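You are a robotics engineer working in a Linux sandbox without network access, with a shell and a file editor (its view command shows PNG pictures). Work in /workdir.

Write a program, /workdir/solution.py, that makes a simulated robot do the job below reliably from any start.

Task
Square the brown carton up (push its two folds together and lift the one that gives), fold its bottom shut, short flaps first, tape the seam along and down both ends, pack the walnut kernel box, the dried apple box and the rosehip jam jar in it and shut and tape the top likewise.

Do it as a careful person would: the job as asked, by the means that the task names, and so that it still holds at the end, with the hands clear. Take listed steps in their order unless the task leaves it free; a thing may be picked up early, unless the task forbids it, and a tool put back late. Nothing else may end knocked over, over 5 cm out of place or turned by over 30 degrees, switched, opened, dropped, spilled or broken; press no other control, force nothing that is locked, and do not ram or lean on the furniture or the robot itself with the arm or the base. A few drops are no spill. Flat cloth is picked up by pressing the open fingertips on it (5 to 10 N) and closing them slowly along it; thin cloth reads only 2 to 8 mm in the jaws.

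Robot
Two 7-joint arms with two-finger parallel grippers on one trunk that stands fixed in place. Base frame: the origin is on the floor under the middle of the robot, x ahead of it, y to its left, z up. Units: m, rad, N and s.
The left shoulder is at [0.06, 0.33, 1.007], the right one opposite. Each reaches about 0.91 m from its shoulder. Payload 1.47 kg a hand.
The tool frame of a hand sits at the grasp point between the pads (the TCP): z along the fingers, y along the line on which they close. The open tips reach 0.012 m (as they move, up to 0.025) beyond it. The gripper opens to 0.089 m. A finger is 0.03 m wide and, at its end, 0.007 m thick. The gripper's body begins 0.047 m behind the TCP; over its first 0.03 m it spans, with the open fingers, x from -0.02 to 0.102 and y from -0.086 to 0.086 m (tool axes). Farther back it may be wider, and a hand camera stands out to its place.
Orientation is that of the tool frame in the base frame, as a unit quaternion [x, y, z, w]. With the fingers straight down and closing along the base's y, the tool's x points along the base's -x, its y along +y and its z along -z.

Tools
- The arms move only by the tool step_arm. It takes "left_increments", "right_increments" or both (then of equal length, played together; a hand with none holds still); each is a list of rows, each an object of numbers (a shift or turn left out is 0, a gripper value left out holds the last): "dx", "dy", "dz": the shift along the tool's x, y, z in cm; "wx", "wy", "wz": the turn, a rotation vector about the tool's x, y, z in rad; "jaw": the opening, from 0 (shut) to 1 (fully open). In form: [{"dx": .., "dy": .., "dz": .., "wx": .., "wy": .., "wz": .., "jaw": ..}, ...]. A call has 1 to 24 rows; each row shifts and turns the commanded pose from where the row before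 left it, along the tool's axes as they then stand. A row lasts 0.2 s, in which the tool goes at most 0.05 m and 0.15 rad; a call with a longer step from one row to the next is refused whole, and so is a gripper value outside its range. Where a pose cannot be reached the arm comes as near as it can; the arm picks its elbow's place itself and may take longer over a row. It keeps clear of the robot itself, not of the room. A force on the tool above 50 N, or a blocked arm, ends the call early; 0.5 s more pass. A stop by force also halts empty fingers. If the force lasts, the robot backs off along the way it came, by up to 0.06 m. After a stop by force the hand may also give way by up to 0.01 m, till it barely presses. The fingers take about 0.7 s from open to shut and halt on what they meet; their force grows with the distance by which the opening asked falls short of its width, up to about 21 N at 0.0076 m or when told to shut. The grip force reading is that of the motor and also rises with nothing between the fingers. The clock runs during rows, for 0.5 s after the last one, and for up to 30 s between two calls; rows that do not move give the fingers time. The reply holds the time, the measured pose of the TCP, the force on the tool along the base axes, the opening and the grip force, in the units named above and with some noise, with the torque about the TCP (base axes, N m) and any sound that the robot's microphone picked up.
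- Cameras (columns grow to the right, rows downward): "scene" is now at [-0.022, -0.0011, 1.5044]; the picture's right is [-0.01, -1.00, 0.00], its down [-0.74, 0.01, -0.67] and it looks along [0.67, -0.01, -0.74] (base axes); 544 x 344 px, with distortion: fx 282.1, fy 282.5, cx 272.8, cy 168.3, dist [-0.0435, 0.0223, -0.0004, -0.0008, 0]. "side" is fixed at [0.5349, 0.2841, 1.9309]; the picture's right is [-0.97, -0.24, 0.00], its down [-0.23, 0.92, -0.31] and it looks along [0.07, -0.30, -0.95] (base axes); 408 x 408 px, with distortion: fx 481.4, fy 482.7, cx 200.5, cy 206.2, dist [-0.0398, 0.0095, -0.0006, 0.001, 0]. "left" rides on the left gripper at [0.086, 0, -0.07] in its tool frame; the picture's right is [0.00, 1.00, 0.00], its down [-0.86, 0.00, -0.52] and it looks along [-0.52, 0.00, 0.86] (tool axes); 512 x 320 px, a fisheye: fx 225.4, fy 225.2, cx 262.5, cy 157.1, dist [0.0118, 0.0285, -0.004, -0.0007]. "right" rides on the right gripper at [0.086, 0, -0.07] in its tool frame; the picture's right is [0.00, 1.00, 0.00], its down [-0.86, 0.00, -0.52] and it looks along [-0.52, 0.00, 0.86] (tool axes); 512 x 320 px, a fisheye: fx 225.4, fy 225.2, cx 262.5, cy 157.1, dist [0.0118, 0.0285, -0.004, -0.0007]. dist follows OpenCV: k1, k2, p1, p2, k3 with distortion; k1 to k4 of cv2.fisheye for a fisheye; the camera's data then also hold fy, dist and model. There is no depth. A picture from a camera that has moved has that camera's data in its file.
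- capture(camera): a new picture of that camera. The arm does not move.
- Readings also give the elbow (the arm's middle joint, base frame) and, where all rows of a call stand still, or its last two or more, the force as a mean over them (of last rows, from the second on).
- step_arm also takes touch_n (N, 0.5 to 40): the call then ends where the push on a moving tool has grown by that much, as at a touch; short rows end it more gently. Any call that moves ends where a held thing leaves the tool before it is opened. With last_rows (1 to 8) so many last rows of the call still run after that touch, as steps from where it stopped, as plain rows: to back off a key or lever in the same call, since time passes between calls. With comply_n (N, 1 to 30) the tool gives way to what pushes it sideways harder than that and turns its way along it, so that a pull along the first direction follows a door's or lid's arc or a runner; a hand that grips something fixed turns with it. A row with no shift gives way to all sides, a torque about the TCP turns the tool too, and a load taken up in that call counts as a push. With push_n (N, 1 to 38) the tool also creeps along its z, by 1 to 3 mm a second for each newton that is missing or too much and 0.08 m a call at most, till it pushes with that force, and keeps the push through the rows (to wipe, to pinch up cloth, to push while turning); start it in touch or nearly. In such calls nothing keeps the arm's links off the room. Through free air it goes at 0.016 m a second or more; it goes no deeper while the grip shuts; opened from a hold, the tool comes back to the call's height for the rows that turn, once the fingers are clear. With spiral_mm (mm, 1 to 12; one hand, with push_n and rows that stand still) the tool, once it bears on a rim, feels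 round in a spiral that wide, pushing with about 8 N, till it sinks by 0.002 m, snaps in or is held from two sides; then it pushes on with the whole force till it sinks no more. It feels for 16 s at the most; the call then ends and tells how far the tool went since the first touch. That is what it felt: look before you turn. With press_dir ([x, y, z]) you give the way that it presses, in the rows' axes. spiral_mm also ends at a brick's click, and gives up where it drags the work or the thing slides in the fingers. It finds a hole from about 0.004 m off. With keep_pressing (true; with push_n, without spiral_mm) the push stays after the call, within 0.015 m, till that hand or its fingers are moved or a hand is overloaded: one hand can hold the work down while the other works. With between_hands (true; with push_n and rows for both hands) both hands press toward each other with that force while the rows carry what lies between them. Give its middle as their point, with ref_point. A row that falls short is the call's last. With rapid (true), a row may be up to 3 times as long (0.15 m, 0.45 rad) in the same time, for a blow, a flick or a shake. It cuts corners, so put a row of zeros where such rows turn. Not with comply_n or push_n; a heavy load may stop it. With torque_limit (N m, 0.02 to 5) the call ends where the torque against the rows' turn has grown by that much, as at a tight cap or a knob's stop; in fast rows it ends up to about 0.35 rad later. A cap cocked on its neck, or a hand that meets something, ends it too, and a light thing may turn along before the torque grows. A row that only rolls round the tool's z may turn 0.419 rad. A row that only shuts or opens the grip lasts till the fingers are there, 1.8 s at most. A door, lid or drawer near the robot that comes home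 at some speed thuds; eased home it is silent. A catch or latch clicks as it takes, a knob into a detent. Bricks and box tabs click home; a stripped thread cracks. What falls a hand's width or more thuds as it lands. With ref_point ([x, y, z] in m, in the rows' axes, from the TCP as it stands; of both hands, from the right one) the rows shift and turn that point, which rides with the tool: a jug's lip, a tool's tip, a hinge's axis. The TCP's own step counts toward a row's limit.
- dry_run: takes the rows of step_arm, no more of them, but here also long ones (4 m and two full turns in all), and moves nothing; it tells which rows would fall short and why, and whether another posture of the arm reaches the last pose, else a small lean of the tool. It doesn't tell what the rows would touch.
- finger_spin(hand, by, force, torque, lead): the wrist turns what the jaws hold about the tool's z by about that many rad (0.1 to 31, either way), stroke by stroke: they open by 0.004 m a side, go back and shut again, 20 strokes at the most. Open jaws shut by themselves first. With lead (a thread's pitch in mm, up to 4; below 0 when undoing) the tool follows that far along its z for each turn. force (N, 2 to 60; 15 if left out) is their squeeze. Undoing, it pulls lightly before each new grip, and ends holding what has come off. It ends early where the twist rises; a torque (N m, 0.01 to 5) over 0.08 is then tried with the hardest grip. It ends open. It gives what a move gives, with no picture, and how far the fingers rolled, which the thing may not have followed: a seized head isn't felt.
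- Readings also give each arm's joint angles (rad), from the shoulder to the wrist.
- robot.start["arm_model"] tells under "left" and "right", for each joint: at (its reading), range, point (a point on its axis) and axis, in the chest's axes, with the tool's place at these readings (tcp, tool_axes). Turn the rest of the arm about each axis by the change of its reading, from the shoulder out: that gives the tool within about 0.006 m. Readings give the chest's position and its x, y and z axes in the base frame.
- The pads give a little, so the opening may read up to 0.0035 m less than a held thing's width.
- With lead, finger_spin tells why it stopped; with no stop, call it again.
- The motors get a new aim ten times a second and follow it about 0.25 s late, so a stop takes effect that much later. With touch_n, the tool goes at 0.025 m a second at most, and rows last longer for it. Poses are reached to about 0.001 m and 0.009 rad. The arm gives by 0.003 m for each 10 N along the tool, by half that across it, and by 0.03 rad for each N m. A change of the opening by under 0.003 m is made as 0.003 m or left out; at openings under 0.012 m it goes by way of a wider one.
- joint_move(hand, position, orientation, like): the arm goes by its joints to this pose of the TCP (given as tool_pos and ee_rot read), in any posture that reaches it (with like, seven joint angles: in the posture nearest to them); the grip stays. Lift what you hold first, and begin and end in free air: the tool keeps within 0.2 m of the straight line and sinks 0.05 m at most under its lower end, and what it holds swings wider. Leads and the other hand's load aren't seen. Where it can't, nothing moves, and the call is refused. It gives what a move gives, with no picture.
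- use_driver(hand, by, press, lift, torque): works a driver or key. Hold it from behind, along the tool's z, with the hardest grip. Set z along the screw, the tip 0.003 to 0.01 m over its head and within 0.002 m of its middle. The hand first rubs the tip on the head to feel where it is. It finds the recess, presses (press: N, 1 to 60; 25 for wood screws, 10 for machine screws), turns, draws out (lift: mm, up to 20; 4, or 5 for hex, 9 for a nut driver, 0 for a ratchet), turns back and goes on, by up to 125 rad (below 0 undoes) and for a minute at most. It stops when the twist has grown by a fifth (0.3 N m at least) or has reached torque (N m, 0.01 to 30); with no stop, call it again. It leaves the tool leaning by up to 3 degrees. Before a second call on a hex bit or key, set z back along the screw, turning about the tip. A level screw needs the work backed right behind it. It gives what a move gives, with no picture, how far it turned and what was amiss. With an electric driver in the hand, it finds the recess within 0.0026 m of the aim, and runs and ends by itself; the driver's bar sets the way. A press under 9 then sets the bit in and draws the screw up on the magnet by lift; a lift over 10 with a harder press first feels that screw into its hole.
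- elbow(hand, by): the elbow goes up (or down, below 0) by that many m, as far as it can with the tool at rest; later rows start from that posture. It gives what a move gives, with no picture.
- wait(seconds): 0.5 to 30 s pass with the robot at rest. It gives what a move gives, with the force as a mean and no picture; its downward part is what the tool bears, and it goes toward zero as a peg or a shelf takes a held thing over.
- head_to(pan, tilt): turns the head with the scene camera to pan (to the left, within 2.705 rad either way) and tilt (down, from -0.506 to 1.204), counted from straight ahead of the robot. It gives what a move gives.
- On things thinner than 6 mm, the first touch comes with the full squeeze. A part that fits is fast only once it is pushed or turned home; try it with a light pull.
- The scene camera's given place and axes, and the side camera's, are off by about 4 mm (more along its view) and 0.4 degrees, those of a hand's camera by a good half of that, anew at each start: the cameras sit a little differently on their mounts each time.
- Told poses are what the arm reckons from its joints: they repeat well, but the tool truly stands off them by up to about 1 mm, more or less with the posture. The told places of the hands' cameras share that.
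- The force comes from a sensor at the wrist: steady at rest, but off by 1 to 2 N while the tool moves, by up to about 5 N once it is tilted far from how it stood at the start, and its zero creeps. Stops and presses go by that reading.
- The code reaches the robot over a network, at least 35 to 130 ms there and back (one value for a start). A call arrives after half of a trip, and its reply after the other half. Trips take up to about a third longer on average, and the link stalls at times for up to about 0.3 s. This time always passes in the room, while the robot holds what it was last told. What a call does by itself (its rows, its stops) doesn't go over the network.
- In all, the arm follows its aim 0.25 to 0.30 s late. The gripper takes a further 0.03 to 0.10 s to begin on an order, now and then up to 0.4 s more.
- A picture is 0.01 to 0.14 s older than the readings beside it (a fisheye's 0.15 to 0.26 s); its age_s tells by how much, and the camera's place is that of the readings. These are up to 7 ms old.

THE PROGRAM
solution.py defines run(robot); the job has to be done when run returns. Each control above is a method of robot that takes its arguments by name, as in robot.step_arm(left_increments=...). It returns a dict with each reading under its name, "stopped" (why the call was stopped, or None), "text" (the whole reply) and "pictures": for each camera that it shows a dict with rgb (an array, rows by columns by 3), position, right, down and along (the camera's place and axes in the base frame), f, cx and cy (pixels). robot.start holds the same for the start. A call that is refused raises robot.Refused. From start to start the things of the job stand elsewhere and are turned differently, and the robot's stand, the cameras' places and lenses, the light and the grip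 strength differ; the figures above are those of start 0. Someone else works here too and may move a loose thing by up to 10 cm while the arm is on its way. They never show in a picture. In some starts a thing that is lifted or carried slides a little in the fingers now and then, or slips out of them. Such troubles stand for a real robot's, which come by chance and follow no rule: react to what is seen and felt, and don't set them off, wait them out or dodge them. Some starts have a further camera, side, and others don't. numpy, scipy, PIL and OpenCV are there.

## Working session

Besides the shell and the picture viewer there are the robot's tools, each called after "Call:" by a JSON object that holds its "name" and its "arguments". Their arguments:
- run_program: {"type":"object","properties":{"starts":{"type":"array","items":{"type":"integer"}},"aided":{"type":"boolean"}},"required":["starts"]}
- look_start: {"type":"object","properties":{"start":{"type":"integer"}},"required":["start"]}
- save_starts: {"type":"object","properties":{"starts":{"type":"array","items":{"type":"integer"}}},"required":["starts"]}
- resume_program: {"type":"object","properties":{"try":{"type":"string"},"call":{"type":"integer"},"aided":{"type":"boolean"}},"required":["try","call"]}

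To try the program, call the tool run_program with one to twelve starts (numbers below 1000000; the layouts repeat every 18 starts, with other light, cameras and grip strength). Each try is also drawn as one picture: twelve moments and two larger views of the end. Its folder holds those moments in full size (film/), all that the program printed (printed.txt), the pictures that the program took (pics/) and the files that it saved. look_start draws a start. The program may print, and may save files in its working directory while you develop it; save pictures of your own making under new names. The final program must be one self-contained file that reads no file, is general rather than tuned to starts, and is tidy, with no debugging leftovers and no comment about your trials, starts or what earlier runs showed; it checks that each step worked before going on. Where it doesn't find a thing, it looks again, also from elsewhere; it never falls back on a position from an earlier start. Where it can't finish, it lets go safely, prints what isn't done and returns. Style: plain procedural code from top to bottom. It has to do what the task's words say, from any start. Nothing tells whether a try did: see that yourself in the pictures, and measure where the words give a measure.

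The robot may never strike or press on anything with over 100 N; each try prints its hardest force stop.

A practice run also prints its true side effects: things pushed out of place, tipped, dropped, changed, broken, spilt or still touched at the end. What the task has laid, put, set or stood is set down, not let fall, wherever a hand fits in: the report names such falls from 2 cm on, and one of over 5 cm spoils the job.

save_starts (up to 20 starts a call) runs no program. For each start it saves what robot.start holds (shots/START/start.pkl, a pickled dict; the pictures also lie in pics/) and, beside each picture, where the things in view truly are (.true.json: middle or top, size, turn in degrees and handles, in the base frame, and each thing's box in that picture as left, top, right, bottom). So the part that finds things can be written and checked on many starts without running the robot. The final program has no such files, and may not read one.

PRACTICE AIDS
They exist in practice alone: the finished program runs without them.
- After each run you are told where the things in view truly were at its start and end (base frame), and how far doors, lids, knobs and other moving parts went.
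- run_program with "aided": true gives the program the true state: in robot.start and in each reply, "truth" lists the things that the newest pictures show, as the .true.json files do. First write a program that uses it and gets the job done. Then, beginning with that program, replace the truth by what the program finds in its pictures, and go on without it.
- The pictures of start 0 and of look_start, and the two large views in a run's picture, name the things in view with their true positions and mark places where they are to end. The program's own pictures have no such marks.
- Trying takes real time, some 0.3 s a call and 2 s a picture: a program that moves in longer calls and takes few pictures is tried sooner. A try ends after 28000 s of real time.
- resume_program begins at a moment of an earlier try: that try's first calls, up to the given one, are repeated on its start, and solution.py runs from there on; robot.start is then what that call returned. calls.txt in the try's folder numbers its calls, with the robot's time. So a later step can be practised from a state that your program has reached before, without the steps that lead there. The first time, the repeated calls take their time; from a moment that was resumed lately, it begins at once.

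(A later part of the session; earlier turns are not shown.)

View /workdir/tmp/a.png

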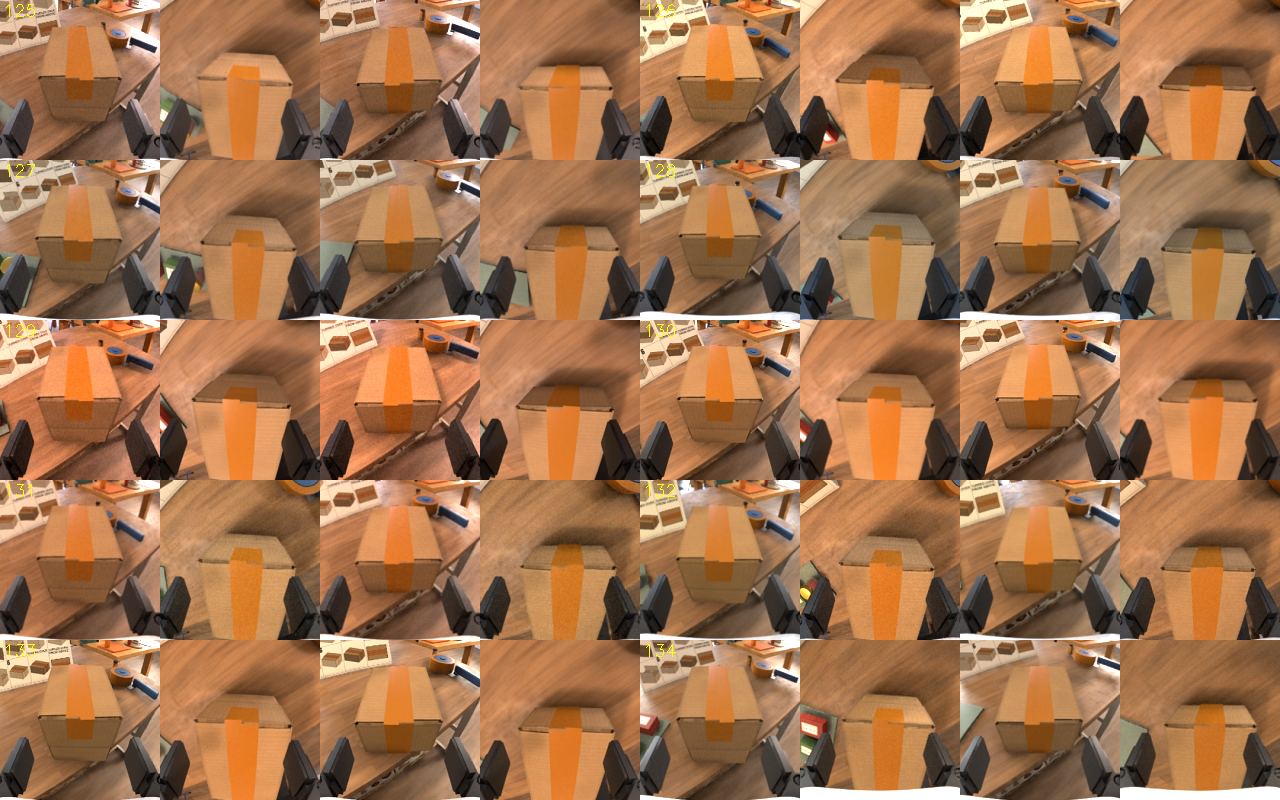

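View /workdir/runs/135_start128/film.png

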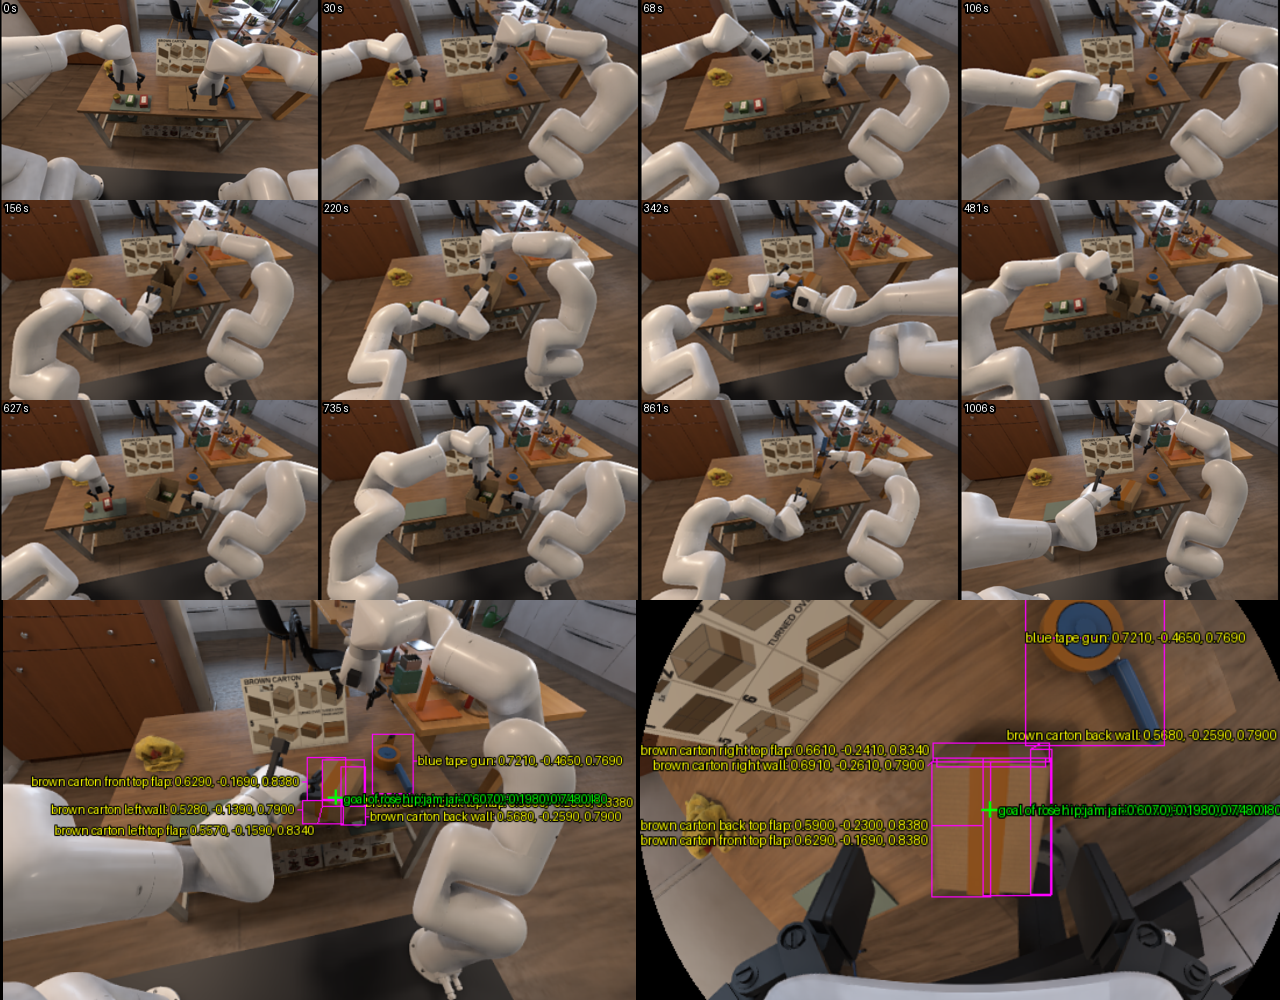

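```bash
cd /workdir && cat runs/135_start128/printed.txt; head -5 runs/135_start128/calls.txt | cut -c1-200; ls runs/135_start128/pics | grep png | tr '\n' ' '; grep -n "a short flap was not felt" -B45 -A25 src/c_job.py
```

```text
Trying again, because a short flap was not felt.
Trying again, because the carton is no longer where it was.
Trying again, because the walnut kernel box is no longer where it was.
Trying again, because the dried apple box is no longer where it was.
The carton is packed and taped.
1 1.1 s step_arm
2 2.6 s joint_move
3 4.0 s joint_move
4 5.4 s joint_move
5 6.8 s joint_move
000_left.png 000_right.png 000_scene.png 000_side.png 017_scene.png 022_right.png 031_left.png 032_right.png 079_left.png 085_left.png 099_left.png 108_left.png 109_right.png 121_left.png 122_right.png 129_left.png 130_right.png 137_left.png 139_right.png 162_left.png 163_right.png 167_right.png 172_right.png 176_right.png 181_right.png 183_left.png 188_right.png 197_right.png 220_right.png 246_right.png 256_left.png 257_right.png 268_left.png 269_right.png 278_left.png 279_right.png 290_left.png 291_right.png 304_left.png 309_left.png 311_left.png 313_left.png 318_left.png 323_left.png 332_left.png 334_left.png 336_left.png 341_left.png 346_left.png 361_left.png 368_left.png 375_left.png 377_left.png 379_left.png 383_left.png 389_left.png 391_left.png 393_left.png 398_left.png 403_left.png 418_left.png 425_left.png 431_left.png 437_left.png 442_left.png 458_left.png 473_left.png 474_right.png 481_left.png 482_right.png 504_left.png 505_right.png 508_right.png 512_right.png 516_right.png 520_right.png 522_left.png 527_right.png 538_right.png 558_right.png 581_right.png 590_left.png 591_right.png 196-
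197-
198-def drawing(top, heading, angle):
199-    """The pose in which the right fingertips hold the far long flap at an angle."""
200-    ex, ey = axes(heading)
201-    lean = np.interp(angle, [0, 80], [16, 0])
202-    point, normal = flap_point(top + WIDTH / 2 * ex, -ex, angle, np.interp(angle, [40, 90], [0.058, 0.052]))
203-    return tip_on(point, normal, tool(-Z * cos(lean) + ex * sin(lean) + 0.1 * ey, ex))
204-
205-
206-def closing(top, heading, angle):
207-    """The pose in which the nearer of the parted left fingertips holds the near long flap at an angle."""
208-    ex, ey = axes(heading)
209-    point, _ = flap_point(top - WIDTH / 2 * ex + 0.065 * ey, ex, angle, 0.057)
210-    return placed(point + 0.0145 * ex, tool(pointing(heading - 90, 15 * sin(angle)), Z), vec(-0.015, 0, 0.0245))
211-
212-
213-def steadying(top, heading):
214-    """The pose in which the left fingertips hold the shut carton beside the seam."""
215-    ex, ey = axes(heading)
216-    return placed(top + 0.054 * ex + 0.02 * ey + 0.002 * Z, tool(pointing(heading - 130, 18), Z), vec(-0.015, 0, 0.025))
217-
218-
219-def reach_flaps(top, heading):
220-    """Brings both hands over the carton, in postures for all that follows until the tape is on."""
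221-    ex, ey = axes(heading)
222-    enter('left', [shifted(pushing(top, heading, 1, -22), 0.12 * Z + 0.03 * ey), pushing(top, heading, 1, 114),
223-                   twisting(top, heading, 0, 0.138), twisting(top, heading, 62), closing(top, heading, 90),
224-                   steadying(top, heading)])
225-    enter('right', [shifted(pushing(top, heading, -1, -22), 0.09 * Z - 0.03 * ex), pushing(top, heading, -1, 0),
226-                    pushing(top, heading, -1, 114), drawing(top, heading, -25), drawing(top, heading, 90)])
227-
228-
229-def fold_short_flaps(top, heading):
230-    """Pushes both short flaps in at once, a little past level."""
231-    def both(*angles):
232-        return [[pushing(top, heading, side, angle) for angle in angles] for side in (1, -1)]
233-
234-    move(*[[shifted(path[0], 0.05 * Z)] + path for path in both(-22)], left_jaw=0, right_jaw=0)
235-    move(*both(-15, 0, 15, 30, 45, 60, 75, 90, 100, 114), step=0.015, rest=4)
236-    pushes = [force_on(hand) for hand in HANDS]
237-    move(*both(100, 85, 65, 50), step=0.02)
238-    move(shifted(aim['left'], 0.03 * Z + 0.08 * axes(heading)[1]), shifted(aim['right'], 0.04 * Z), rest=4)
239-    quiet('short', [push - force_on(hand) for hand, push in zip(HANDS, pushes)])
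240-    if any(np.linalg.norm(push - force_on(hand)) < 1 for hand, push in zip(HANDS, pushes)):
241:        raise GiveUp('a short flap was not felt')
242-
243-
244-def fold_long_flaps(top, heading, near_angle):
245-    """Draws the carton back to the work spot by the near long flap, and folds both long flaps over the short ones.
246-
247-    Ends with the left fingertips holding the seam.
248-    """
249-    holding = SPOT + (top[2] - TABLE + 0.01) * Z + 0.028 * axes(SPOT_HEADING)[0], tool(-Z, axes(SPOT_HEADING)[0])
250-    move(twisting(top, heading, near_angle, 0.138), shifted(holding, 0.085 * Z - 0.015 * X),
251-         left_jaw=0.04, right_jaw=FULL_JAW, rest=2)
252-    go('left', twisting(top, heading, near_angle), step=0.02)
253-    take('left', CARTON, 0.002, 0.007)
254-    seen[CARTON] = SPOT, SPOT_HEADING
255-    top, heading = top_of(top[2] - TABLE)
256-    go('left', twisting(top, heading, near_angle), step=0.005, swing=0.03, rest=1)
257-    go('right', [shifted(holding, 0.06 * Z), holding], step=0.015)
258-    go('left', [twisting(top, heading, angle) for angle in np.linspace(near_angle, 62, 9)], step=0.02, swing=0.08)
259-    shift('right', 0.085 * Z)
260-    go('right', [shifted(drawing(top, heading, -25), 0.04 * Z), drawing(top, heading, -25)], jaw=0, step=0.025)
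261-    go('right', [drawing(top, heading, angle) for angle in range(-15, 91, 15)], step=0.015)
262-    shift('right', -0.002 * Z)
263-    go('left', [twisting(top, heading, angle) for angle in (50, 36)], step=0.01)
264-    grip('left', 0.022)
265-    go('left', closing(top, heading, 25), step=0.02)
266-    zero = steady_force('left')
```

```bash
cd /workdir && python3 tmp/q.py 135_start128 200 4 085_left 099_left 108_left 109_right 121_left 122_right 129_left 130_right 137_left 139_right 162_left 163_right; sed -n 76,135p runs/135_start128/calls.txt | awk '{printf "%s:%s:%s ", $1,$2,$4}'; echo; sed -n 142,197p src/c_job.py; sed -n 266,330p src/c_job.py
```

```text
76:136.9:step_arm 77:138.0:step_arm 78:138.1:capture 79:141.3:joint_move 80:142.8:joint_move 81:144.2:joint_move 82:145.7:joint_move 83:147.2:joint_move 84:148.8:joint_move 85:150.7:step_arm 86:150.8:capture 87:151.6:capture 88:155.6:step_arm 89:160.1:step_arm 90:162.0:step_arm 91:164.1:step_arm 92:165.4:step_arm 93:166.4:step_arm 94:167.7:joint_move 95:168.8:joint_move 96:169.9:step_arm 97:170.0:capture 98:170.8:capture 99:174.8:joint_move 100:175.9:joint_move 101:177.1:joint_move 102:178.7:joint_move 103:179.8:step_arm 104:179.9:capture 105:180.6:capture 106:184.4:step_arm 107:189.0:step_arm 108:190.9:step_arm 109:192.9:step_arm 110:194.0:step_arm 111:194.1:capture 112:194.8:capture 113:198.8:step_arm 114:200.1:step_arm 115:202.4:step_arm 116:207.1:step_arm 117:209.1:step_arm 118:213.2:step_arm 119:214.6:step_arm 120:216.3:step_arm 121:219.6:step_arm 122:220.4:step_arm 123:222.1:step_arm 124:224.2:step_arm 125:225.9:step_arm 126:227.4:step_arm 127:229.8:step_arm 128:231.3:step_arm 129:232.4:step_arm 130:233.9:step_arm 131:234.9:step_arm 132:235.1:capture 133:235.7:capture 134:238.6:joint_move 135:239.9:joint_move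 
def stand_carton():
    """Takes the lying tube by its uppermost flap and stands it, bottom up, at the work spot."""
    place, heading = seen[CARTON]
    ex, ey = axes(heading)
    middle = place + 0.0745 * Z - 0.006 * ey
    reach, along = HEIGHT / 2 + FLAP - 0.008, 0.04
    edge = middle + WIDTH / 2 * Z - reach * ex + along * ey
    end = SPOT + WIDTH / 2 * axes(SPOT_HEADING)[0] + along * axes(SPOT_HEADING)[1]
    paths = []
    for slant in (-15, -30, -42):
        pinch = edge, tool(pointing(heading + slant), -ey)
        path = [shifted(backed(pinch, 0.07), 0.17 * Z), backed(pinch, 0.07), pinch]
        for part in np.linspace(0, 1, 7):
            position = edge + (end - edge) * part ** 2
            position[2] = TABLE + 0.025 + (reach + HEIGHT / 2 + FLAP) * sin(90 * part) + WIDTH * cos(90 * part)
            path.append((position, turn(Z, (SPOT_HEADING - heading) * part ** 2) @ turn(ey, 90 * part) @ pinch[1]))
        paths.append(path)
    path = paths[enter('left', *paths)]
    go('left', path[1], jaw=0.04)
    confirm(CARTON, lying_shape(85), 'left')
    go('left', path[2], step=0.02)
    take('left', CARTON, 0.002, 0.007)
    go('left', path[3:], step=0.02, swing=0.09)
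    shift('left', -0.012 * Z, rest=2)
    feel('left', -0.025 * Z, 1.5)
    grip('left', 0.035)
    go('left', backed(aim['left'], 0.07))
    rise('left')
    seen[CARTON] = SPOT, SPOT_HEADING
    if not sight(CARTON, standing_shape(BOTTOM_UP), look('left')):
        raise GiveUp('the carton does not stand')


# ---------------------------------------------------------------- folding the flaps

def flap_point(hinge, inward, angle, radius):
    """A point on a flap's outer face and that face's normal. The angle counts inward from upright."""
    normal = Z * sin(angle) - inward * cos(angle)
    return hinge + radius * (inward * sin(angle) + Z * cos(angle)) + 0.0015 * normal, normal


def pushing(top, heading, side, angle):
    """The pose in which a hand holds its short flap at an angle; side is 1 for the left, -1 for the right."""
    ex, ey = axes(heading)
    rotation = tool(pointing(heading - 90, np.interp(angle, [30, 100, 114], [3, 19, 31])), Z) if side > 0 \
        else tool(-Z + np.interp(angle, [-22, 0], [0, 0.12]) * ey + np.interp(angle, [20, 70], [0.35, 0.12]) * ex, ex)
    return tip_on(*flap_point(top + side * LENGTH / 2 * ey - 0.004 * Z, -side * ey, angle, 0.056), rotation)


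def twisting(top, heading, angle, along=0.083):
    """The pose in which the left hand has the end of the near long flap between its fingers."""
    ex, ey = axes(heading)
    outward = ex * sin(angle) + Z * cos(angle)
    return top - WIDTH / 2 * ex + 0.056 * outward + along * ey, tool(-ey, outward)


    zero = steady_force('left')
    go('left', [closing(top, heading, angle) for angle in (30, 45, 60, 75, 90, 96)], step=0.015, rest=3)
    if not press('left', -Z, 13, zero):
        raise GiveUp('the long flaps are not held down')
    shift('right', 0.08 * Z)
    go('right', shifted(aim['right'], 0.08 * Z - 0.1 * Y - 0.05 * X))


def top_of(height):
    return seen[CARTON][0] + height * Z, seen[CARTON][1]


def shut_flaps(height, near_angle):
    """Shuts the upper end, short flaps first, and keeps it shut with the left hand."""
    reach_flaps(*top_of(height))
    confirm(CARTON, standing_shape(height, (near_angle, 0, 0, 0)), *HANDS)
    fold_short_flaps(*top_of(height))
    if not sight(CARTON, standing_shape(height, (near_angle, 0, 56, 56)), look(*HANDS)):
        raise GiveUp('the carton with its short flaps folded was not seen')
    fold_long_flaps(*top_of(height), near_angle)
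    if not sight(CARTON, standing_shape(height, (90, 90, 90, 90)), look(*HANDS), 0.03):
        raise GiveUp('the long flaps are not shut')


# ---------------------------------------------------------------- taping

def over_gun(hold):
    return [shifted(hold, 0.14 * Z - 0.02 * X), shifted(hold, 0.06 * Z), hold]


def tipped(middle, heading, pitch, slide=0):
    """The right hand's pose when it has tipped the tape gun, which lay with its middle here, up on its front end."""
    toe = np.r_[middle[:2], TABLE + np.interp(pitch, [45, 62], [0, 0.002])] + (TOE[0] - GUN_MIDDLE) * pointing(heading)
    position, rotation = placed(toe, tool(-Z, pointing(heading)) @ turn(Y, -pitch), TOE + slide * X)
    return position, rotation @ turn(Y, np.interp(pitch, [10, 45], [LYING_TILT, GUN_TILT]))


def raising(handle, heading, slide=0):
    """The way on which the tape gun is slid to its spot, turned toward the robot and tipped up until it nearly hangs.

    Held out level, it would sag in the fingers.
    """
    middle, heading = handle + GUN_MIDDLE * pointing(heading), wrap(heading)
    turning = [(heading, 2)] + [(h, 2) for h in range(150, -31, -30)] + [(-60, 5), (-90, 10), (-115, 18)]
    stages = [stage for stage in turning if stage[0] <= heading] + [(-130, 30), (-135, 41), (-135, 52), (-135, 62)]
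    return [tipped(middle, heading, pitch, slide) for pitch in (0, 2)] \
        + [tipped(GUN_SPOT, *stage, slide) for stage in stages]


def lifting():
    """The way on from there: the tape gun stays close over the table until it hangs straight down."""
    return [shifted(tipped(GUN_SPOT, -135, pitch), up * Z) for pitch, up in ((70, 0.003), (78, 0.007), (87, 0.025))]


def rolled_over(hold, heading):
    """The way on which the hand rolls the upturned tape gun on to its edge, over its roll and the end of its handle."""
    ahead, aside = axes(heading)
    pivot = np.r_[hold[0][:2], TABLE] - 0.075 * ahead - 0.014 * aside
    swings = [turn(pointing(heading - 22), angle) for angle in np.linspace(0, 70, 5)]
    return [(pivot + swing @ (hold[0] - pivot), swing @ hold[1]) for swing in swings]


def fetch_gun(rest):
    """Slides the tape gun to its spot and turns it away from the robot. If it is upside down, rolls it on to its edge.
```

View /workdir/tmp/a.png

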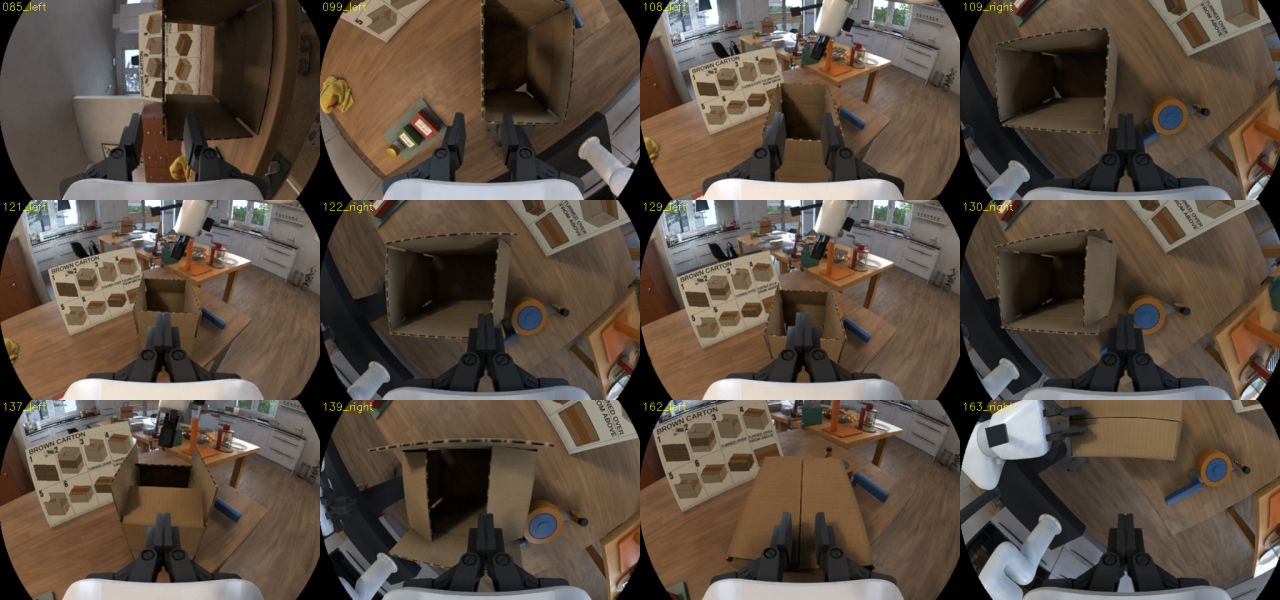

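```bash
cd /workdir && cat > solution.py <<'EOF'
def run(robot):
    for camera in ('left', 'right'):
        reply = robot.capture(camera=camera)
        for thing in reply.get('truth', []):
            if 'carton' in str(thing.get('name', '')) and ('inside' in thing['name'] or 'bottom flap' in thing['name']):
                print(camera, {k: v for k, v in thing.items() if k not in ('box', 'size', 'handles')})
    print(reply['left_tool_pos'], reply['right_tool_pos'])
EOF
grep -n "def confirm" -A22 src/b_see.py src/c_job.py src/a_core.py | cut -d- -f3- | head -40; grep -n "^def attempt" -A30 src/c_job.py
```

```text
src/b_see.py:396:def confirm(name, thing, *cameras):
    """Looks again from close by, and tells the thing's place if it is still where the hand is heading."""
    place, heading = seen[name]
    if not sight(name, thing, look(*cameras)) or np.linalg.norm(seen[name][0] - place) > 0.018 \
            or abs(seen[name][1] - heading) > 7:
        raise GiveUp('the %s is no longer where it was' % name)
    return seen[name]


def survey():
    """Takes the arms out of the way and looks over the table for everything."""
    for hand in HANDS:
        park(hand)
    call('head_to', pan=-0.2, tilt=0.85)
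    pictures = look('scene')
    seen.update({CARTON: (vec(0.68, -0.2, TABLE), 0), GUN: (vec(0.68, -0.52, TABLE + 0.032), 0)})
    sight(CARTON, lying_shape(2), pictures, (0.15, 0.25), 40)
    sight(GUN, gun_shape(), pictures, (0.17, 0.25), 60)
    for name in GOODS:
        seen[name] = vec(0.73, 0.15, BOARD), 0
        if not sight(name, good_shape(name), pictures, (0.23, 0.3), 90):
            find(name, good_shape(name), 'left')
            park('left')
```

Call:
{"name": "resume_program", "arguments": {"try": "135_start128", "call": 88, "aided": true}}

```text
start 128: the program crashed; ended at 156 s after 2 calls; force stops 0; side effects: none; picture: runs/136_start128/film.png
truly, at the start (base frame, m): walnut kernel box middle [0.598, 0.237, 0.769], turned 0.0 degrees; brown carton inside top [0.632, -0.13, 0.813], turned -90.0 degrees; dried apple box middle [0.598, 0.142, 0.767], turned 5.0 degrees; rosehip jam jar middle [0.598, 0.329, 0.781], turned 10.0 degrees; brown carton back bottom flap middle [0.591, -0.27, 0.751], turned to 0.0 degrees (shut 90.0, open 0.0); produce board middle [0.598, 0.234, 0.744], turned 0.0 degrees; brown carton front bottom flap middle [0.591, -0.13, 0.742], turned to 0.0 degrees (shut 90.0, open 0.0); brown carton left bottom flap middle [0.595, -0.1, 0.748], turned to 0.0 degrees (shut 90.0, open 0.0); brown carton right bottom flap middle [0.595, -0.3, 0.744], turned to -0.0 degrees (shut 90.0, open 0.0); brown carton back wall middle [0.674, -0.27, 0.751], turned to 178.0 degrees (shut 90.0, open 0.0); brown carton left wall middle [0.674, -0.1, 0.748], turned to 2.0 degrees (shut 90.0, open 0.0); brown carton back top flap middle [0.758, -0.27, 0.751], turned to 0.0 degrees (shut 90.0, open 0.0); brown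 carton left top flap middle [0.754, -0.1, 0.748], turned to 0.0 degrees (shut 90.0, open 0.0); brown carton front top flap middle [0.758, -0.13, 0.742], turned to 0.0 degrees (shut 90.0, open 0.0)
truly, at the end (base frame, m): brown carton middle [0.567, -0.258, 0.859], turned -36.0 degrees; walnut kernel box middle [0.598, 0.237, 0.769], turned 0.0 degrees; brown carton inside top [0.609, -0.2, 0.901], turned -36.0 degrees; dried apple box middle [0.598, 0.142, 0.767], turned 5.0 degrees; rosehip jam jar middle [0.598, 0.329, 0.781], turned 10.0 degrees; brown carton right bottom flap middle [0.695, -0.262, 0.939], turned to -0.0 degrees (shut 90.0, open 0.0); brown carton left bottom flap middle [0.53, -0.143, 0.939], turned to 0.0 degrees (shut 90.0, open 0.0); brown carton left wall middle [0.53, -0.143, 0.859], turned to 86.3 degrees (shut 90.0, open 0.0); brown carton right wall middle [0.695, -0.262, 0.859], turned to 86.3 degrees (shut 90.0, open 0.0); brown carton front bottom flap middle [0.567, -0.258, 0.943], turned to 0.1 degrees (shut 90.0, open 0.0); brown carton back bottom flap middle [0.658, -0.146, 0.943], turned to -0.5 degrees (shut 90.0, open 0.0); brown carton left top flap middle [0.53, -0.143, 0.779], turned to 0.0 degrees (shut 90.0, open 0.0); brown carton back wall middle [0.658, -0.147, 0.859], turned to 93.7 degrees (shut 90.0, open 0.0); brown carton right top flap middle [0.695, -0.262, 0.779], turned to -0.0 degrees (shut 90.0, open 0.0); brown carton front top flap middle [0.567, -0.258, 0.775], turned to 0.4 degrees (shut 90.0, open 0.0); brown carton back top flap middle [0.658, -0.147, 0.775], turned to -0.1 degrees (shut 90.0, open 0.0)
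truly, parts that move: brown carton back bottom flap turns from 90 (shut) to 0 (open) degrees: 0 at the start, -1.6 to 0.3 on the way, -0.5 at the end; brown carton front bottom flap turns from 90 (shut) to 0 (open) degrees: 0 at the start, -0.1 to 0.1 on the way, 0.1 at the end; brown carton left bottom flap turns from 90 (shut) to 0 (open) degrees: 0 at the start, 0 to 0 on the way, 0 at the end; brown carton right bottom flap turns from 90 (shut) to 0 (open) degrees: -0 at the start, -0 to -0 on the way, -0 at the end; brown carton back wall turns from 90 (shut) to 0 (open) degrees: 178 at the start, 45 to 178 on the way, 93.7 at the end; brown carton left wall turns from 90 (shut) to 0 (open) degrees: 2 at the start, 2 to 135 on the way, 86.3 at the end; brown carton back top flap turns from 90 (shut) to 0 (open) degrees: 0 at the start, -0.1 to 0 on the way, -0.1 at the end; brown carton left top flap turns from 90 (shut) to 0 (open) degrees: 0 at the start, 0 to 0 on the way, 0 at the end
left {'name': 'brown carton inside', 'top': [0.609, -0.2, 0.901], 'yaw': -36.0}
left {'name': 'brown carton right bottom flap', 'centre': [0.695, -0.262, 0.939], 'moves': 'turns', 'axis': [-0.64, -0.77, 0.0], 'pivot': [0.695, -0.262, 0.903], 'now': -0.0, 'shut_open': [90.0, 0.0]}
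left {'name': 'brown carton left bottom flap', 'centre': [0.53, -0.143, 0.939], 'moves': 'turns', 'axis': [0.64, 0.77, 0.0], 'pivot': [0.53, -0.143, 0.903], 'now': 0.0, 'shut_open': [90.0, 0.0]}
left {'name': 'brown carton front bottom flap', 'centre': [0.567, -0.258, 0.943], 'moves': 'turns', 'axis': [-0.81, 0.58, 0.0], 'pivot': [0.567, -0.258, 0.907], 'now': 0.1, 'shut_open': [90.0, 0.0]}
left {'name': 'brown carton back bottom flap', 'centre': [0.658, -0.146, 0.943], 'moves': 'turns', 'axis': [0.81, -0.58, 0.0], 'pivot': [0.658, -0.147, 0.907], 'now': -0.5, 'shut_open': [90.0, 0.0]}
right {'name': 'brown carton inside', 'top': [0.609, -0.2, 0.901], 'yaw': -36.0}
right {'name': 'brown carton right bottom flap', 'centre': [0.695, -0.262, 0.939], 'moves': 'turns', 'axis': [-0.64, -0.77, 0.0], 'pivot': [0.695, -0.262, 0.903], 'now': -0.0, 'shut_open': [90.0, 0.0]}
right {'name': 'brown carton left bottom flap', 'centre': [0.53, -0.143, 0.939], 'moves': 'turns', 'axis': [0.64, 0.77, 0.0], 'pivot': [0.53, -0.143, 0.903], 'now': 0.0, 'shut_open': [90.0, 0.0]}
right {'name': 'brown carton front bottom flap', 'centre': [0.567, -0.258, 0.943], 'moves': 'turns', 'axis': [-0.81, 0.58, 0.0], 'pivot': [0.567, -0.258, 0.907], 'now': 0.1, 'shut_open': [90.0, 0.0]}
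right {'name': 'brown carton back bottom flap', 'centre': [0.658, -0.146, 0.943], 'moves': 'turns', 'axis': [0.81, -0.58, 0.0], 'pivot': [0.658, -0.147, 0.907], 'now': -0.5, 'shut_open': [90.0, 0.0]}
Traceback (most recent call last):
  File "solution.py", line 7, in run
    print(reply['left_tool_pos'], reply['right_tool_pos'])
          ~~~~~^^^^^^^^^^^^^^^^^
KeyError: 'left_tool_pos'
```

```bash
cd /workdir && cp tmp/clean_17a.py solution.py && sed -n '/^def look/,/^def confirm/p' src/b_see.py; cat runs/135_start128/pics/108_left.json | cut -c1-600; ls tmp/*.py | tr '\n' ' '
```

```text
def look(*cameras):
    """Fresh pictures from these cameras."""
    hands = {camera: aim[camera] for camera in cameras if camera in HANDS}
    if hands:
        move(**hands, rest=1)
    pictures = []
    for camera in cameras:
        picture = call('capture', camera=camera)['pictures'][camera]
        pictures.append(prepared(picture, clear_view(picture, pose_of(camera), reading(camera, 'width'))
                                 if camera in HANDS else np.ones(picture['rgb'].shape[:2], np.float32)))
    return pictures


def sample(maps, pixels, layers):
    """The values of a stack of maps at pixels, each from its own layer; 0 outside the picture."""
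    height, width, depth = maps.shape
    corner = np.floor(pixels).astype(int)
    part = pixels - corner
    within = (corner >= 0).all(-1) & (corner < (width - 1, height - 1)).all(-1)
    index = np.where(within, (corner[..., 1] * width + corner[..., 0]) * depth + layers, 0)
    upper, lower = [maps.take(index + row) * (1 - part[..., 0]) + maps.take(index + row + depth) * part[..., 0]
                    for row in (0, width * depth)]
    return within * (upper * (1 - part[..., 1]) + lower * part[..., 1])


# ---------------------------------------------------------------- shapes

def pieces(start, end):
    count = max(1, round(np.linalg.norm(end - start) / 0.012))
    points = np.linspace(start, end, count + 1)
    return list(zip(points[:-1], points[1:]))


def ring(middle, radius, count):
    around = np.linspace(0, 360, count + 1)
    return middle + radius * np.stack([cos(around), sin(around), 0 * around], -1)


def circle(middle, radius, count=24):
    points = ring(middle, radius, count)
    return list(zip(points[:-1], points[1:]))


def outline(panel):
    corner, a, b = panel
    return pieces(corner, corner + a) + pieces(corner + b, corner + a + b) \
        + pieces(corner, corner + b) + pieces(corner + a, corner + a + b)


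def block(low, high):
    """The top and the four sides of a block, each as a corner and two sides."""
    x, y, z = np.diag(high - low)
    return [(low + z, x, y), (low, x, z), (low + y, x, z), (low, y, z), (low + x, y, z)]


def shape(panels, lines, spots=(), unlike=()):
    """A thing in its own frame: panels that hide what is behind them, short pieces of its edges,
    spots that have a colour and spots beside it that have not."""
    return dict(panels=np.reshape(panels, (-1, 3, 3)), lines=np.reshape(lines, (-1, 2, 3)),
                spots=np.reshape([spot[0] for spot in [*spots, *unlike]], (-1, 3)),
                colours=np.array([list(COLOURS).index(spot[1]) for spot in [*spots, *unlike]], int),
                signs=np.r_[np.ones(len(spots)), -np.ones(len(unlike))])


def carton_panels(angle, upper, lower):
    """The walls and flaps of the upright carton, from the middle of its walls.

    The angle is that between two walls; upper holds the inward angles of the near, far, left and right flap.
    """
    span = WALL_SPAN * (X * sin(angle) - Y * cos(angle)) + 0.005 * X
    near_right = -span / 2 - (LENGTH + 0.002) / 2 * Y - HEIGHT / 2 * Z
    length = (LENGTH + 0.002) * Y
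    walls = [(near_right, length), (near_right + span + length, -length),
             (near_right + length, span), (near_right + span, -span)]
    panels = []
    for i, ((corner, side), bend) in enumerate(zip(walls, upper)):
        inward, gap, inset = np.cross(unit(side), Z), 0.003 * unit(side), 0.004 * Z * (i > 1)
        panels += [(corner + inset, side, HEIGHT * Z - 2 * inset),
                   (corner + HEIGHT * Z - inset + gap, side - 2 * gap, FLAP * (Z * cos(bend) + inward * sin(bend)))]
        if lower:
            panels.append((corner + inset + gap, side - 2 * gap, -FLAP * Z))
    return np.array(panels)


def edges_of(panels):
    return [piece for panel in panels for piece in outline(panel)]


def standing_shape(height, flaps=(0, 0, 0, 0)):
    """The carton on the table with its upper creases at this height. What lies deep inside is too dark to count."""
    panels = carton_panels(87, flaps, height > HEIGHT + FLAP / 2)
    panels[:, 0] += (height - HEIGHT / 2) * Z
    dark = vec(0.004 - WIDTH / 2, 0.002 - LENGTH / 2, height - 0.012), (WIDTH - 0.008) * X, (LENGTH - 0.004) * Y
    return shape([*panels, dark], edges_of(panels))


def taped_shape(height):
    """The shut carton without its seam, which the tape hides."""
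    thing = standing_shape(height, (90, 90, 90, 90))
    return dict(thing, lines=thing['lines'][np.abs(thing['lines'][..., 0]).max(1) > 0.015])


def lying_shape(angle):
    """The carton lying on a long wall, from the middle of that wall."""
    panels = carton_panels(angle, (0, 0, 0, 0), True) @ turn(Y, -90).T
    panels[:, 0] += (WALL_SPAN * (Z * sin(angle) - Y * cos(angle)) + 0.009 * Z) / 2
    return shape(panels, edges_of(panels))


def good_shape(name, size=None):
    length, width, height = size or GOODS[name]
    if length == width:
        lid = [(point, 'gold') for radius in (0.009, 0.02) for point in ring(height * Z, radius, 8)[1:]]
        jam = [(point, 'jam') for point in ring(0.03 * Z, width / 2, 8)[1:]]
        return shape(block(vec(-0.017, -0.017, 0), vec(0.017, 0.017, height - 0.002)), circle((height - 0.001) * Z, 0.025),
                     lid + jam, [(point, 'gold') for point in ring(0.055 * Z, 0.042, 18)[1:]])
    colour = 'green' if 'walnut' in name else 'red'
    panels = block(vec(-length / 2, -width / 2, 0), vec(length / 2, width / 2, height))
    rim = [(vec(x * (length / 2 - 0.004), y * (width / 2 - 0.004), height), colour)
           for x in (-1, -0.5, 0, 0.5, 1) for y in (-1, 0, 1) if abs(x) == 1 or y]
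    sides = [(corner + i * a + j * b, colour) for corner, a, b in panels[1:] for i in (0.15, 0.85) for j in (0.15, 0.85)]
    return shape(panels, edges_of(panels), rim + sides)


def gun_shape():
    """The tape gun as it lies, from its grasp point."""
    hub, handle = HUB * (1, -1, -1), block(vec(-0.105, -0.011, -0.016), vec(0.021, 0.011, 0.012))[0]
    return shape([], circle(hub, HUB_RADIUS) + circle(hub, ROLL_RADIUS) + outline(handle),
                 [(point, 'blue') for point in ring(hub, 0.026, 8)[1:]]
                 + [(point, 'orange') for point in ring(hub, 0.046, 8)[1:]]
                 + [(vec(x, 0, 0.012), 'blue') for x in np.linspace(-0.095, 0.01, 12)])


def toppled_shape(roll, pitch, height):
    """The tape gun when it has rolled over, with its head raised by a pitch and its grasp point at a height."""
    faces = [HUB * (1, -1, -1) - depth * Z for depth in (0, 0.05)]
    handle = block(vec(-0.105, -0.011, -0.016), vec(0.021, 0.011, 0.012))
    handle.append((handle[0][0] - 0.028 * Z, *handle[0][1:]))
    core = block(faces[1] - vec(0.037, 0.037, -0.002), faces[0] + vec(0.037, 0.037, -0.002))
    plate = vec(0.005, -0.03, -0.03), 0.18 * X, 0.055 * Y
    paint = [(face, radius, colour) for face in faces for radius, colour in ((0.026, 'blue'), (0.046, 'orange'))] \
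        + [(faces[0] - depth * Z, ROLL_RADIUS, 'orange') for depth in (0.012, 0.038)]
    thing = shape(handle + core + [plate],
                  edges_of(handle) + [piece for face in faces for radius in (HUB_RADIUS, ROLL_RADIUS)
                                      for piece in circle(face, radius)],
                  [(point, colour) for middle, radius, colour in paint for point in ring(middle, radius, 14)[1:]]
                  + [(corner + part * a + b / 2, 'blue') for corner, a, b in handle if a[0]
                     for part in np.linspace(0.08, 0.8, 12)])
    rotation, lift = turn(Y, -pitch) @ turn(X, roll), (height - TOE[2]) * Z
    return dict(thing, panels=thing['panels'] @ rotation.T + np.outer((1, 0, 0), lift),
                lines=thing['lines'] @ rotation.T + lift, spots=thing['spots'] @ rotation.T + lift)


# ---------------------------------------------------------------- finding things

def unhidden(points, panels, eye):
    """Which points no panel hides from an eye."""
    clear = np.ones(len(points), bool)
    for corner, a, b in panels:
        basis = np.linalg.inv(np.column_stack([a, b, unit(np.cross(a, b))]))
        origin, ends = basis @ (eye - corner), (points - corner) @ basis.T
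        through = (origin[2] * ends[:, 2] < 0) & (np.abs(ends[:, 2]) > 0.001)
        hits = origin + (ends - origin) * (origin[2] / (origin[2] - ends[:, 2] + 1e-12))[:, None]
        clear &= ~(through & (hits[:, :2] > 0).all(1) & (hits[:, :2] < 1).all(1))
    return clear


def search(score, start, spans, steps, rounds):
    """The values near start with the best score, from ever finer grids round the best ones so far.

    The score is asked for many rows of values at once, and for the number of the round.
    """
    def grid(spans, steps):
        ranges = [np.arange(-round(span / step), round(span / step) + 1) * step for span, step in zip(spans, steps)]
        return np.stack(np.meshgrid(*ranges), -1).reshape(-1, len(start))

    steps = np.array(steps, float)
    rows = start + grid(spans, steps)
    for level in range(rounds):
        scores = np.concatenate([score(rows[i:i + 1000], level) for i in range(0, len(rows), 1000)])
        best = rows[np.argsort(-scores)[:60 // (level + 1)]]
        steps = steps / 2
        rows = np.unique((best[:, None] + grid(np.minimum(spans, steps), steps)).reshape(-1, len(start)).round(6), axis=0)
    return best[0]


def drawn(picture, lines):
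    """The middles of short lines in a picture, and the numbers of their directions."""
    ends = project(picture, lines)
    way = ends[..., 1, :] - ends[..., 0, :]
    return ends.mean(-2), np.round(np.arctan2(way[..., 1], way[..., 0]) / np.radians(15)).astype(int) % 12


def visible_parts(thing, picture, pose):
    """What a picture would show of a thing in a pose: pieces of edge, none twice, and spots, their colours and weights."""
    eye = pose[1].T @ (picture['position'] - pose[0])
    lines = thing['lines'][unhidden(thing['lines'].mean(1), thing['panels'], eye)]
    middles, directions = drawn(picture, pose[0] + lines @ pose[1].T)
    same = (np.linalg.norm(middles[:, None] - middles, axis=-1) < picture['f'] / 70) \
        & (np.abs(wrap(directions[:, None] - directions, 12)) < 2)
    kept = []
    for i in range(len(lines)):
        if not same[i, kept].any():
            kept.append(i)
    shown = unhidden(thing['spots'], thing['panels'], eye)
    signs = thing['signs'][shown]
    return lines[kept], thing['spots'][shown], thing['colours'][shown], signs / max(1, (signs > 0).sum())


def agreement(thing, pictures, poses, guess, step):
    """A function that tells how well the pictures show a thing, for rows of values that poses turns into its poses."""
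    pose = [part[0] for part in poses(np.array([guess]))]
    parts = [visible_parts(thing, picture, pose) for picture in pictures]
    blurred = {}

    def score(rows, level):
        positions, rotations = poses(rows)
        total = 0
        for i, (picture, (lines, spots, colours, weights)) in enumerate(zip(pictures, parts)):
            if (i, level) not in blurred:
                distance = np.linalg.norm(pose[0] + lines.mean(1) @ pose[1].T - picture['position'], axis=1).mean()
                spread = max(0.3, 0.5 * step * picture['f'] / distance / 2 ** level)
                edges, paint = [cv2.GaussianBlur(picture[key], (0, 0), spread) for key in ('edges', 'paint')]
                blurred[i, level] = edges * np.hypot(1, spread / 2), paint
            edges, paint = blurred[i, level]
            ends, dots = [positions[:, None] + points.reshape(-1, 3) @ rotations.transpose(0, 2, 1)
                          for points in (lines, spots)]
            total = total + sample(edges, *drawn(picture, ends.reshape(len(rows), -1, 2, 3))).sum(1) \
                + len(lines) * sample(paint, project(picture, dots), colours) @ weights
        return total

    return score


def quality(thing, pictures, pose):
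    """How clearly the pictures show a thing in a pose: its edges count up to about 0.7, its colours up to 1."""
    edges, paint = np.zeros(2), np.zeros(2)
    for picture in pictures:
        lines, spots, colours, weights = visible_parts(thing, picture, pose)
        middles, directions = drawn(picture, pose[0] + lines @ pose[1].T)
        dots = project(picture, pose[0] + spots @ pose[1].T)
        edges += sample(picture['edges'], middles, directions).sum(), sample(picture['clear'], middles, 0).sum()
        paint += sample(picture['paint'], dots, colours) @ weights, sample(picture['clear'], dots, 0) @ weights.clip(0)
    return edges[0] / max(edges[1], 0.1 * len(thing['lines']), 15) + paint[0] / max(paint[1], 0.5)


def fit(thing, pictures, place, heading, reach, swing):
    """The place and heading near these at which a thing fits the pictures best, and how well it fits there."""
    def poses(rows):
        rotations = Rotation.from_rotvec(np.outer(rows[:, 2], Z), degrees=True).as_matrix()
        return np.c_[rows[:, :2], np.full(len(rows), place[2])], rotations

    size = np.linalg.norm(thing['lines'][..., :2], axis=-1).mean()

    def refined(start, reach, swing, step):
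        score = agreement(thing, pictures, poses, start, step)
        return search(score, start, (*np.broadcast_to(reach, 2), swing), (step, step, np.degrees(step / size)), 4)

    fits = []
    for scope in ((0.024, min(swing, 10), 0.008), (reach, swing, 0.012))[:1 + (np.max(reach) > 0.03)]:
        x, y, angle = refined(refined(vec(place[0], place[1], heading), *scope), 0.008, min(swing, 0.4 / size), 0.004)
        fits.append((vec(x, y, place[2]), angle, quality(thing, pictures, (vec(x, y, place[2]), turn(Z, angle)))))
    return fits[-1] if fits[-1][2] > 1.1 * fits[0][2] else fits[0]


def sight(name, thing, pictures, reach=0.12, swing=30):
    """Looks for a thing round where it was seen last. True if it shows; its place is then noted.

    Two cameras may disagree a little, so it is also enough that one of them shows it well.
    """
    place, heading, clarity = fit(thing, pictures, *seen[name], reach, swing * (name != JAR))
    clarity = max([clarity] + [0.75 * quality(thing, [picture], (place, turn(Z, heading))) for picture in pictures])
    close, far = {CARTON: (0.15, 0.2), GUN: (1.0, 0.48)}.get(name, (0.48, 0.48))
    if clarity > (close if pictures[0]['model'] == 'fisheye' else far) and place[0] > TABLE_EDGE - 0.02:
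        seen[name] = place, heading
        return True
    return False


def find(name, thing, hand):
    """Looks at a thing with a hand's camera. If it does not show, searches with the head's and looks from elsewhere."""
    top = np.r_[thing['lines'].mean((0, 1))[:2], thing['lines'][..., 2].max()]
    swing = 45 if name == CARTON else 90
    for aside in (0, 0, 0.12, -0.12):
        view_from(hand, seen[name][0] + turn(Z, seen[name][1]) @ top + aside * Y, 0.36 if top[2] < 0.02 else 0.3)
        if sight(name, thing, look(hand), 0.12 + abs(aside), swing):
            return seen[name]
        park(hand)
        sight(name, thing, look('scene'), 0.3, swing)
    raise GiveUp('the %s was not found' % name)


def find_good(name):
    """Finds one of the goods likewise. If a box has come to lie on its side, its measures are changed to match."""
    length, width, height = GOODS[name]
    place, heading = find(name, good_shape(name), 'left')
    if name != JAR:
        pictures, rolled = look('left'), (length, height, width)
        fits = [fit(good_shape(name, size), pictures, place, heading, 0.03, 20) for size in (GOODS[name], rolled)]
        quiet('sizes', name, *fits)
        if fits[1][2] > 1.15 * fits[0][2]:
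            GOODS[name], seen[name] = rolled, fits[1][:2]
    return seen[name]


def find_gun():
    """Finds the tape gun likewise, and tells how it rests. That it has toppled is believed only when two looks agree."""
    shapes, sightings = dict({rest: toppled_shape(*TOPPLED[rest]) for rest in TOPPLED}, flat=gun_shape()), []

    def likeliest(pictures, reach, least):
        fits = {rest: fit(thing, pictures, *seen[GUN], reach, 180) for rest, thing in shapes.items()}
        rest = max(fits, key=lambda rest: fits[rest][2])
        note('shows', rest, *fits[rest], [f[2] for f in fits.values()])
        if fits[rest][2] < least:
            return None
        seen[GUN] = fits[rest][:2]
        return rest

    for aside in (0, 0, 0.12, -0.12, 0):
        view_from('right', seen[GUN][0] + turn(Z, seen[GUN][1]) @ vec(0.04, 0.02, 0.023) + aside * Y, 0.3)
        pictures = look('right')
        if sight(GUN, shapes['flat'], pictures, 0.22, 180):
            return 'flat'
        rest = likeliest(pictures, 0.22, 0.75)
        if rest in TOPPLED and any(rest == was and np.linalg.norm(seen[GUN][0] - place) < 0.02 for was, place in sightings):
            return rest
        sightings.append((rest, seen[GUN][0]))
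        if not rest:
            park('right')
            likeliest(look('scene'), 0.3, 0.48)
    raise GiveUp('the tape gun was not found')


def confirm(name, thing, *cameras):
{"position": [0.4086, -0.0571, 1.1621], "right": [-0.5853, -0.8108, 0.0029], "down": [-0.4552, 0.3256, -0.8288], "along": [0.671, -0.4863, -0.5597], "f": 225.4, "cx": 262.5, "cy": 157.1, "fy": 225.2, "dist": [0.0118, 0.0285, -0.004, -0.0007], "model": "fisheye", "age_s": 0.183}
tmp/b_see_old.py tmp/c1.py tmp/c2.py tmp/clean_13b.py tmp/clean_14a.py tmp/clean_15a.py tmp/clean_15b.py tmp/clean_16a.py tmp/clean_17a.py tmp/col.py tmp/d.py tmp/e.py tmp/e1.py tmp/e2.py tmp/e3.py tmp/e4.py tmp/e5.py tmp/e6.py tmp/e7.py tmp/ed.py tmp/ends.py tmp/ends2.py tmp/f1.py tmp/f10.py tmp/f12.py tmp/f13.py tmp/f14.py tmp/f15.py tmp/f2.py tmp/f3.py tmp/f4.py tmp/f5.py tmp/f6.py tmp/f7.py tmp/f8.py tmp/f9.py tmp/fit.py tmp/g.py tmp/g1.py tmp/g12.py tmp/g13.py tmp/g2.py tmp/g3.py tmp/g4.py tmp/g5.py tmp/g6.py tmp/g7.py tmp/g8.py tmp/h.py tmp/h2.py tmp/lay.py tmp/m.py tmp/mont.py tmp/o.py tmp/o1.py tmp/p.py tmp/p1.py tmp/p2.py tmp/q.py tmp/s1.py tmp/tl.py tmp/tl2.py tmp/tp1.py tmp/tp2.py tmp/tp3.py tmp/tp4.py tmp/truth.py tmp/v.py tmp/v1.py tmp/v10.py tmp/v2.py tmp/v3.py tmp/v4.py tmp/v5.py tmp/v6.py tmp/v7.py tmp/v8.py tmp/v9.py tmp/vis.py 
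```

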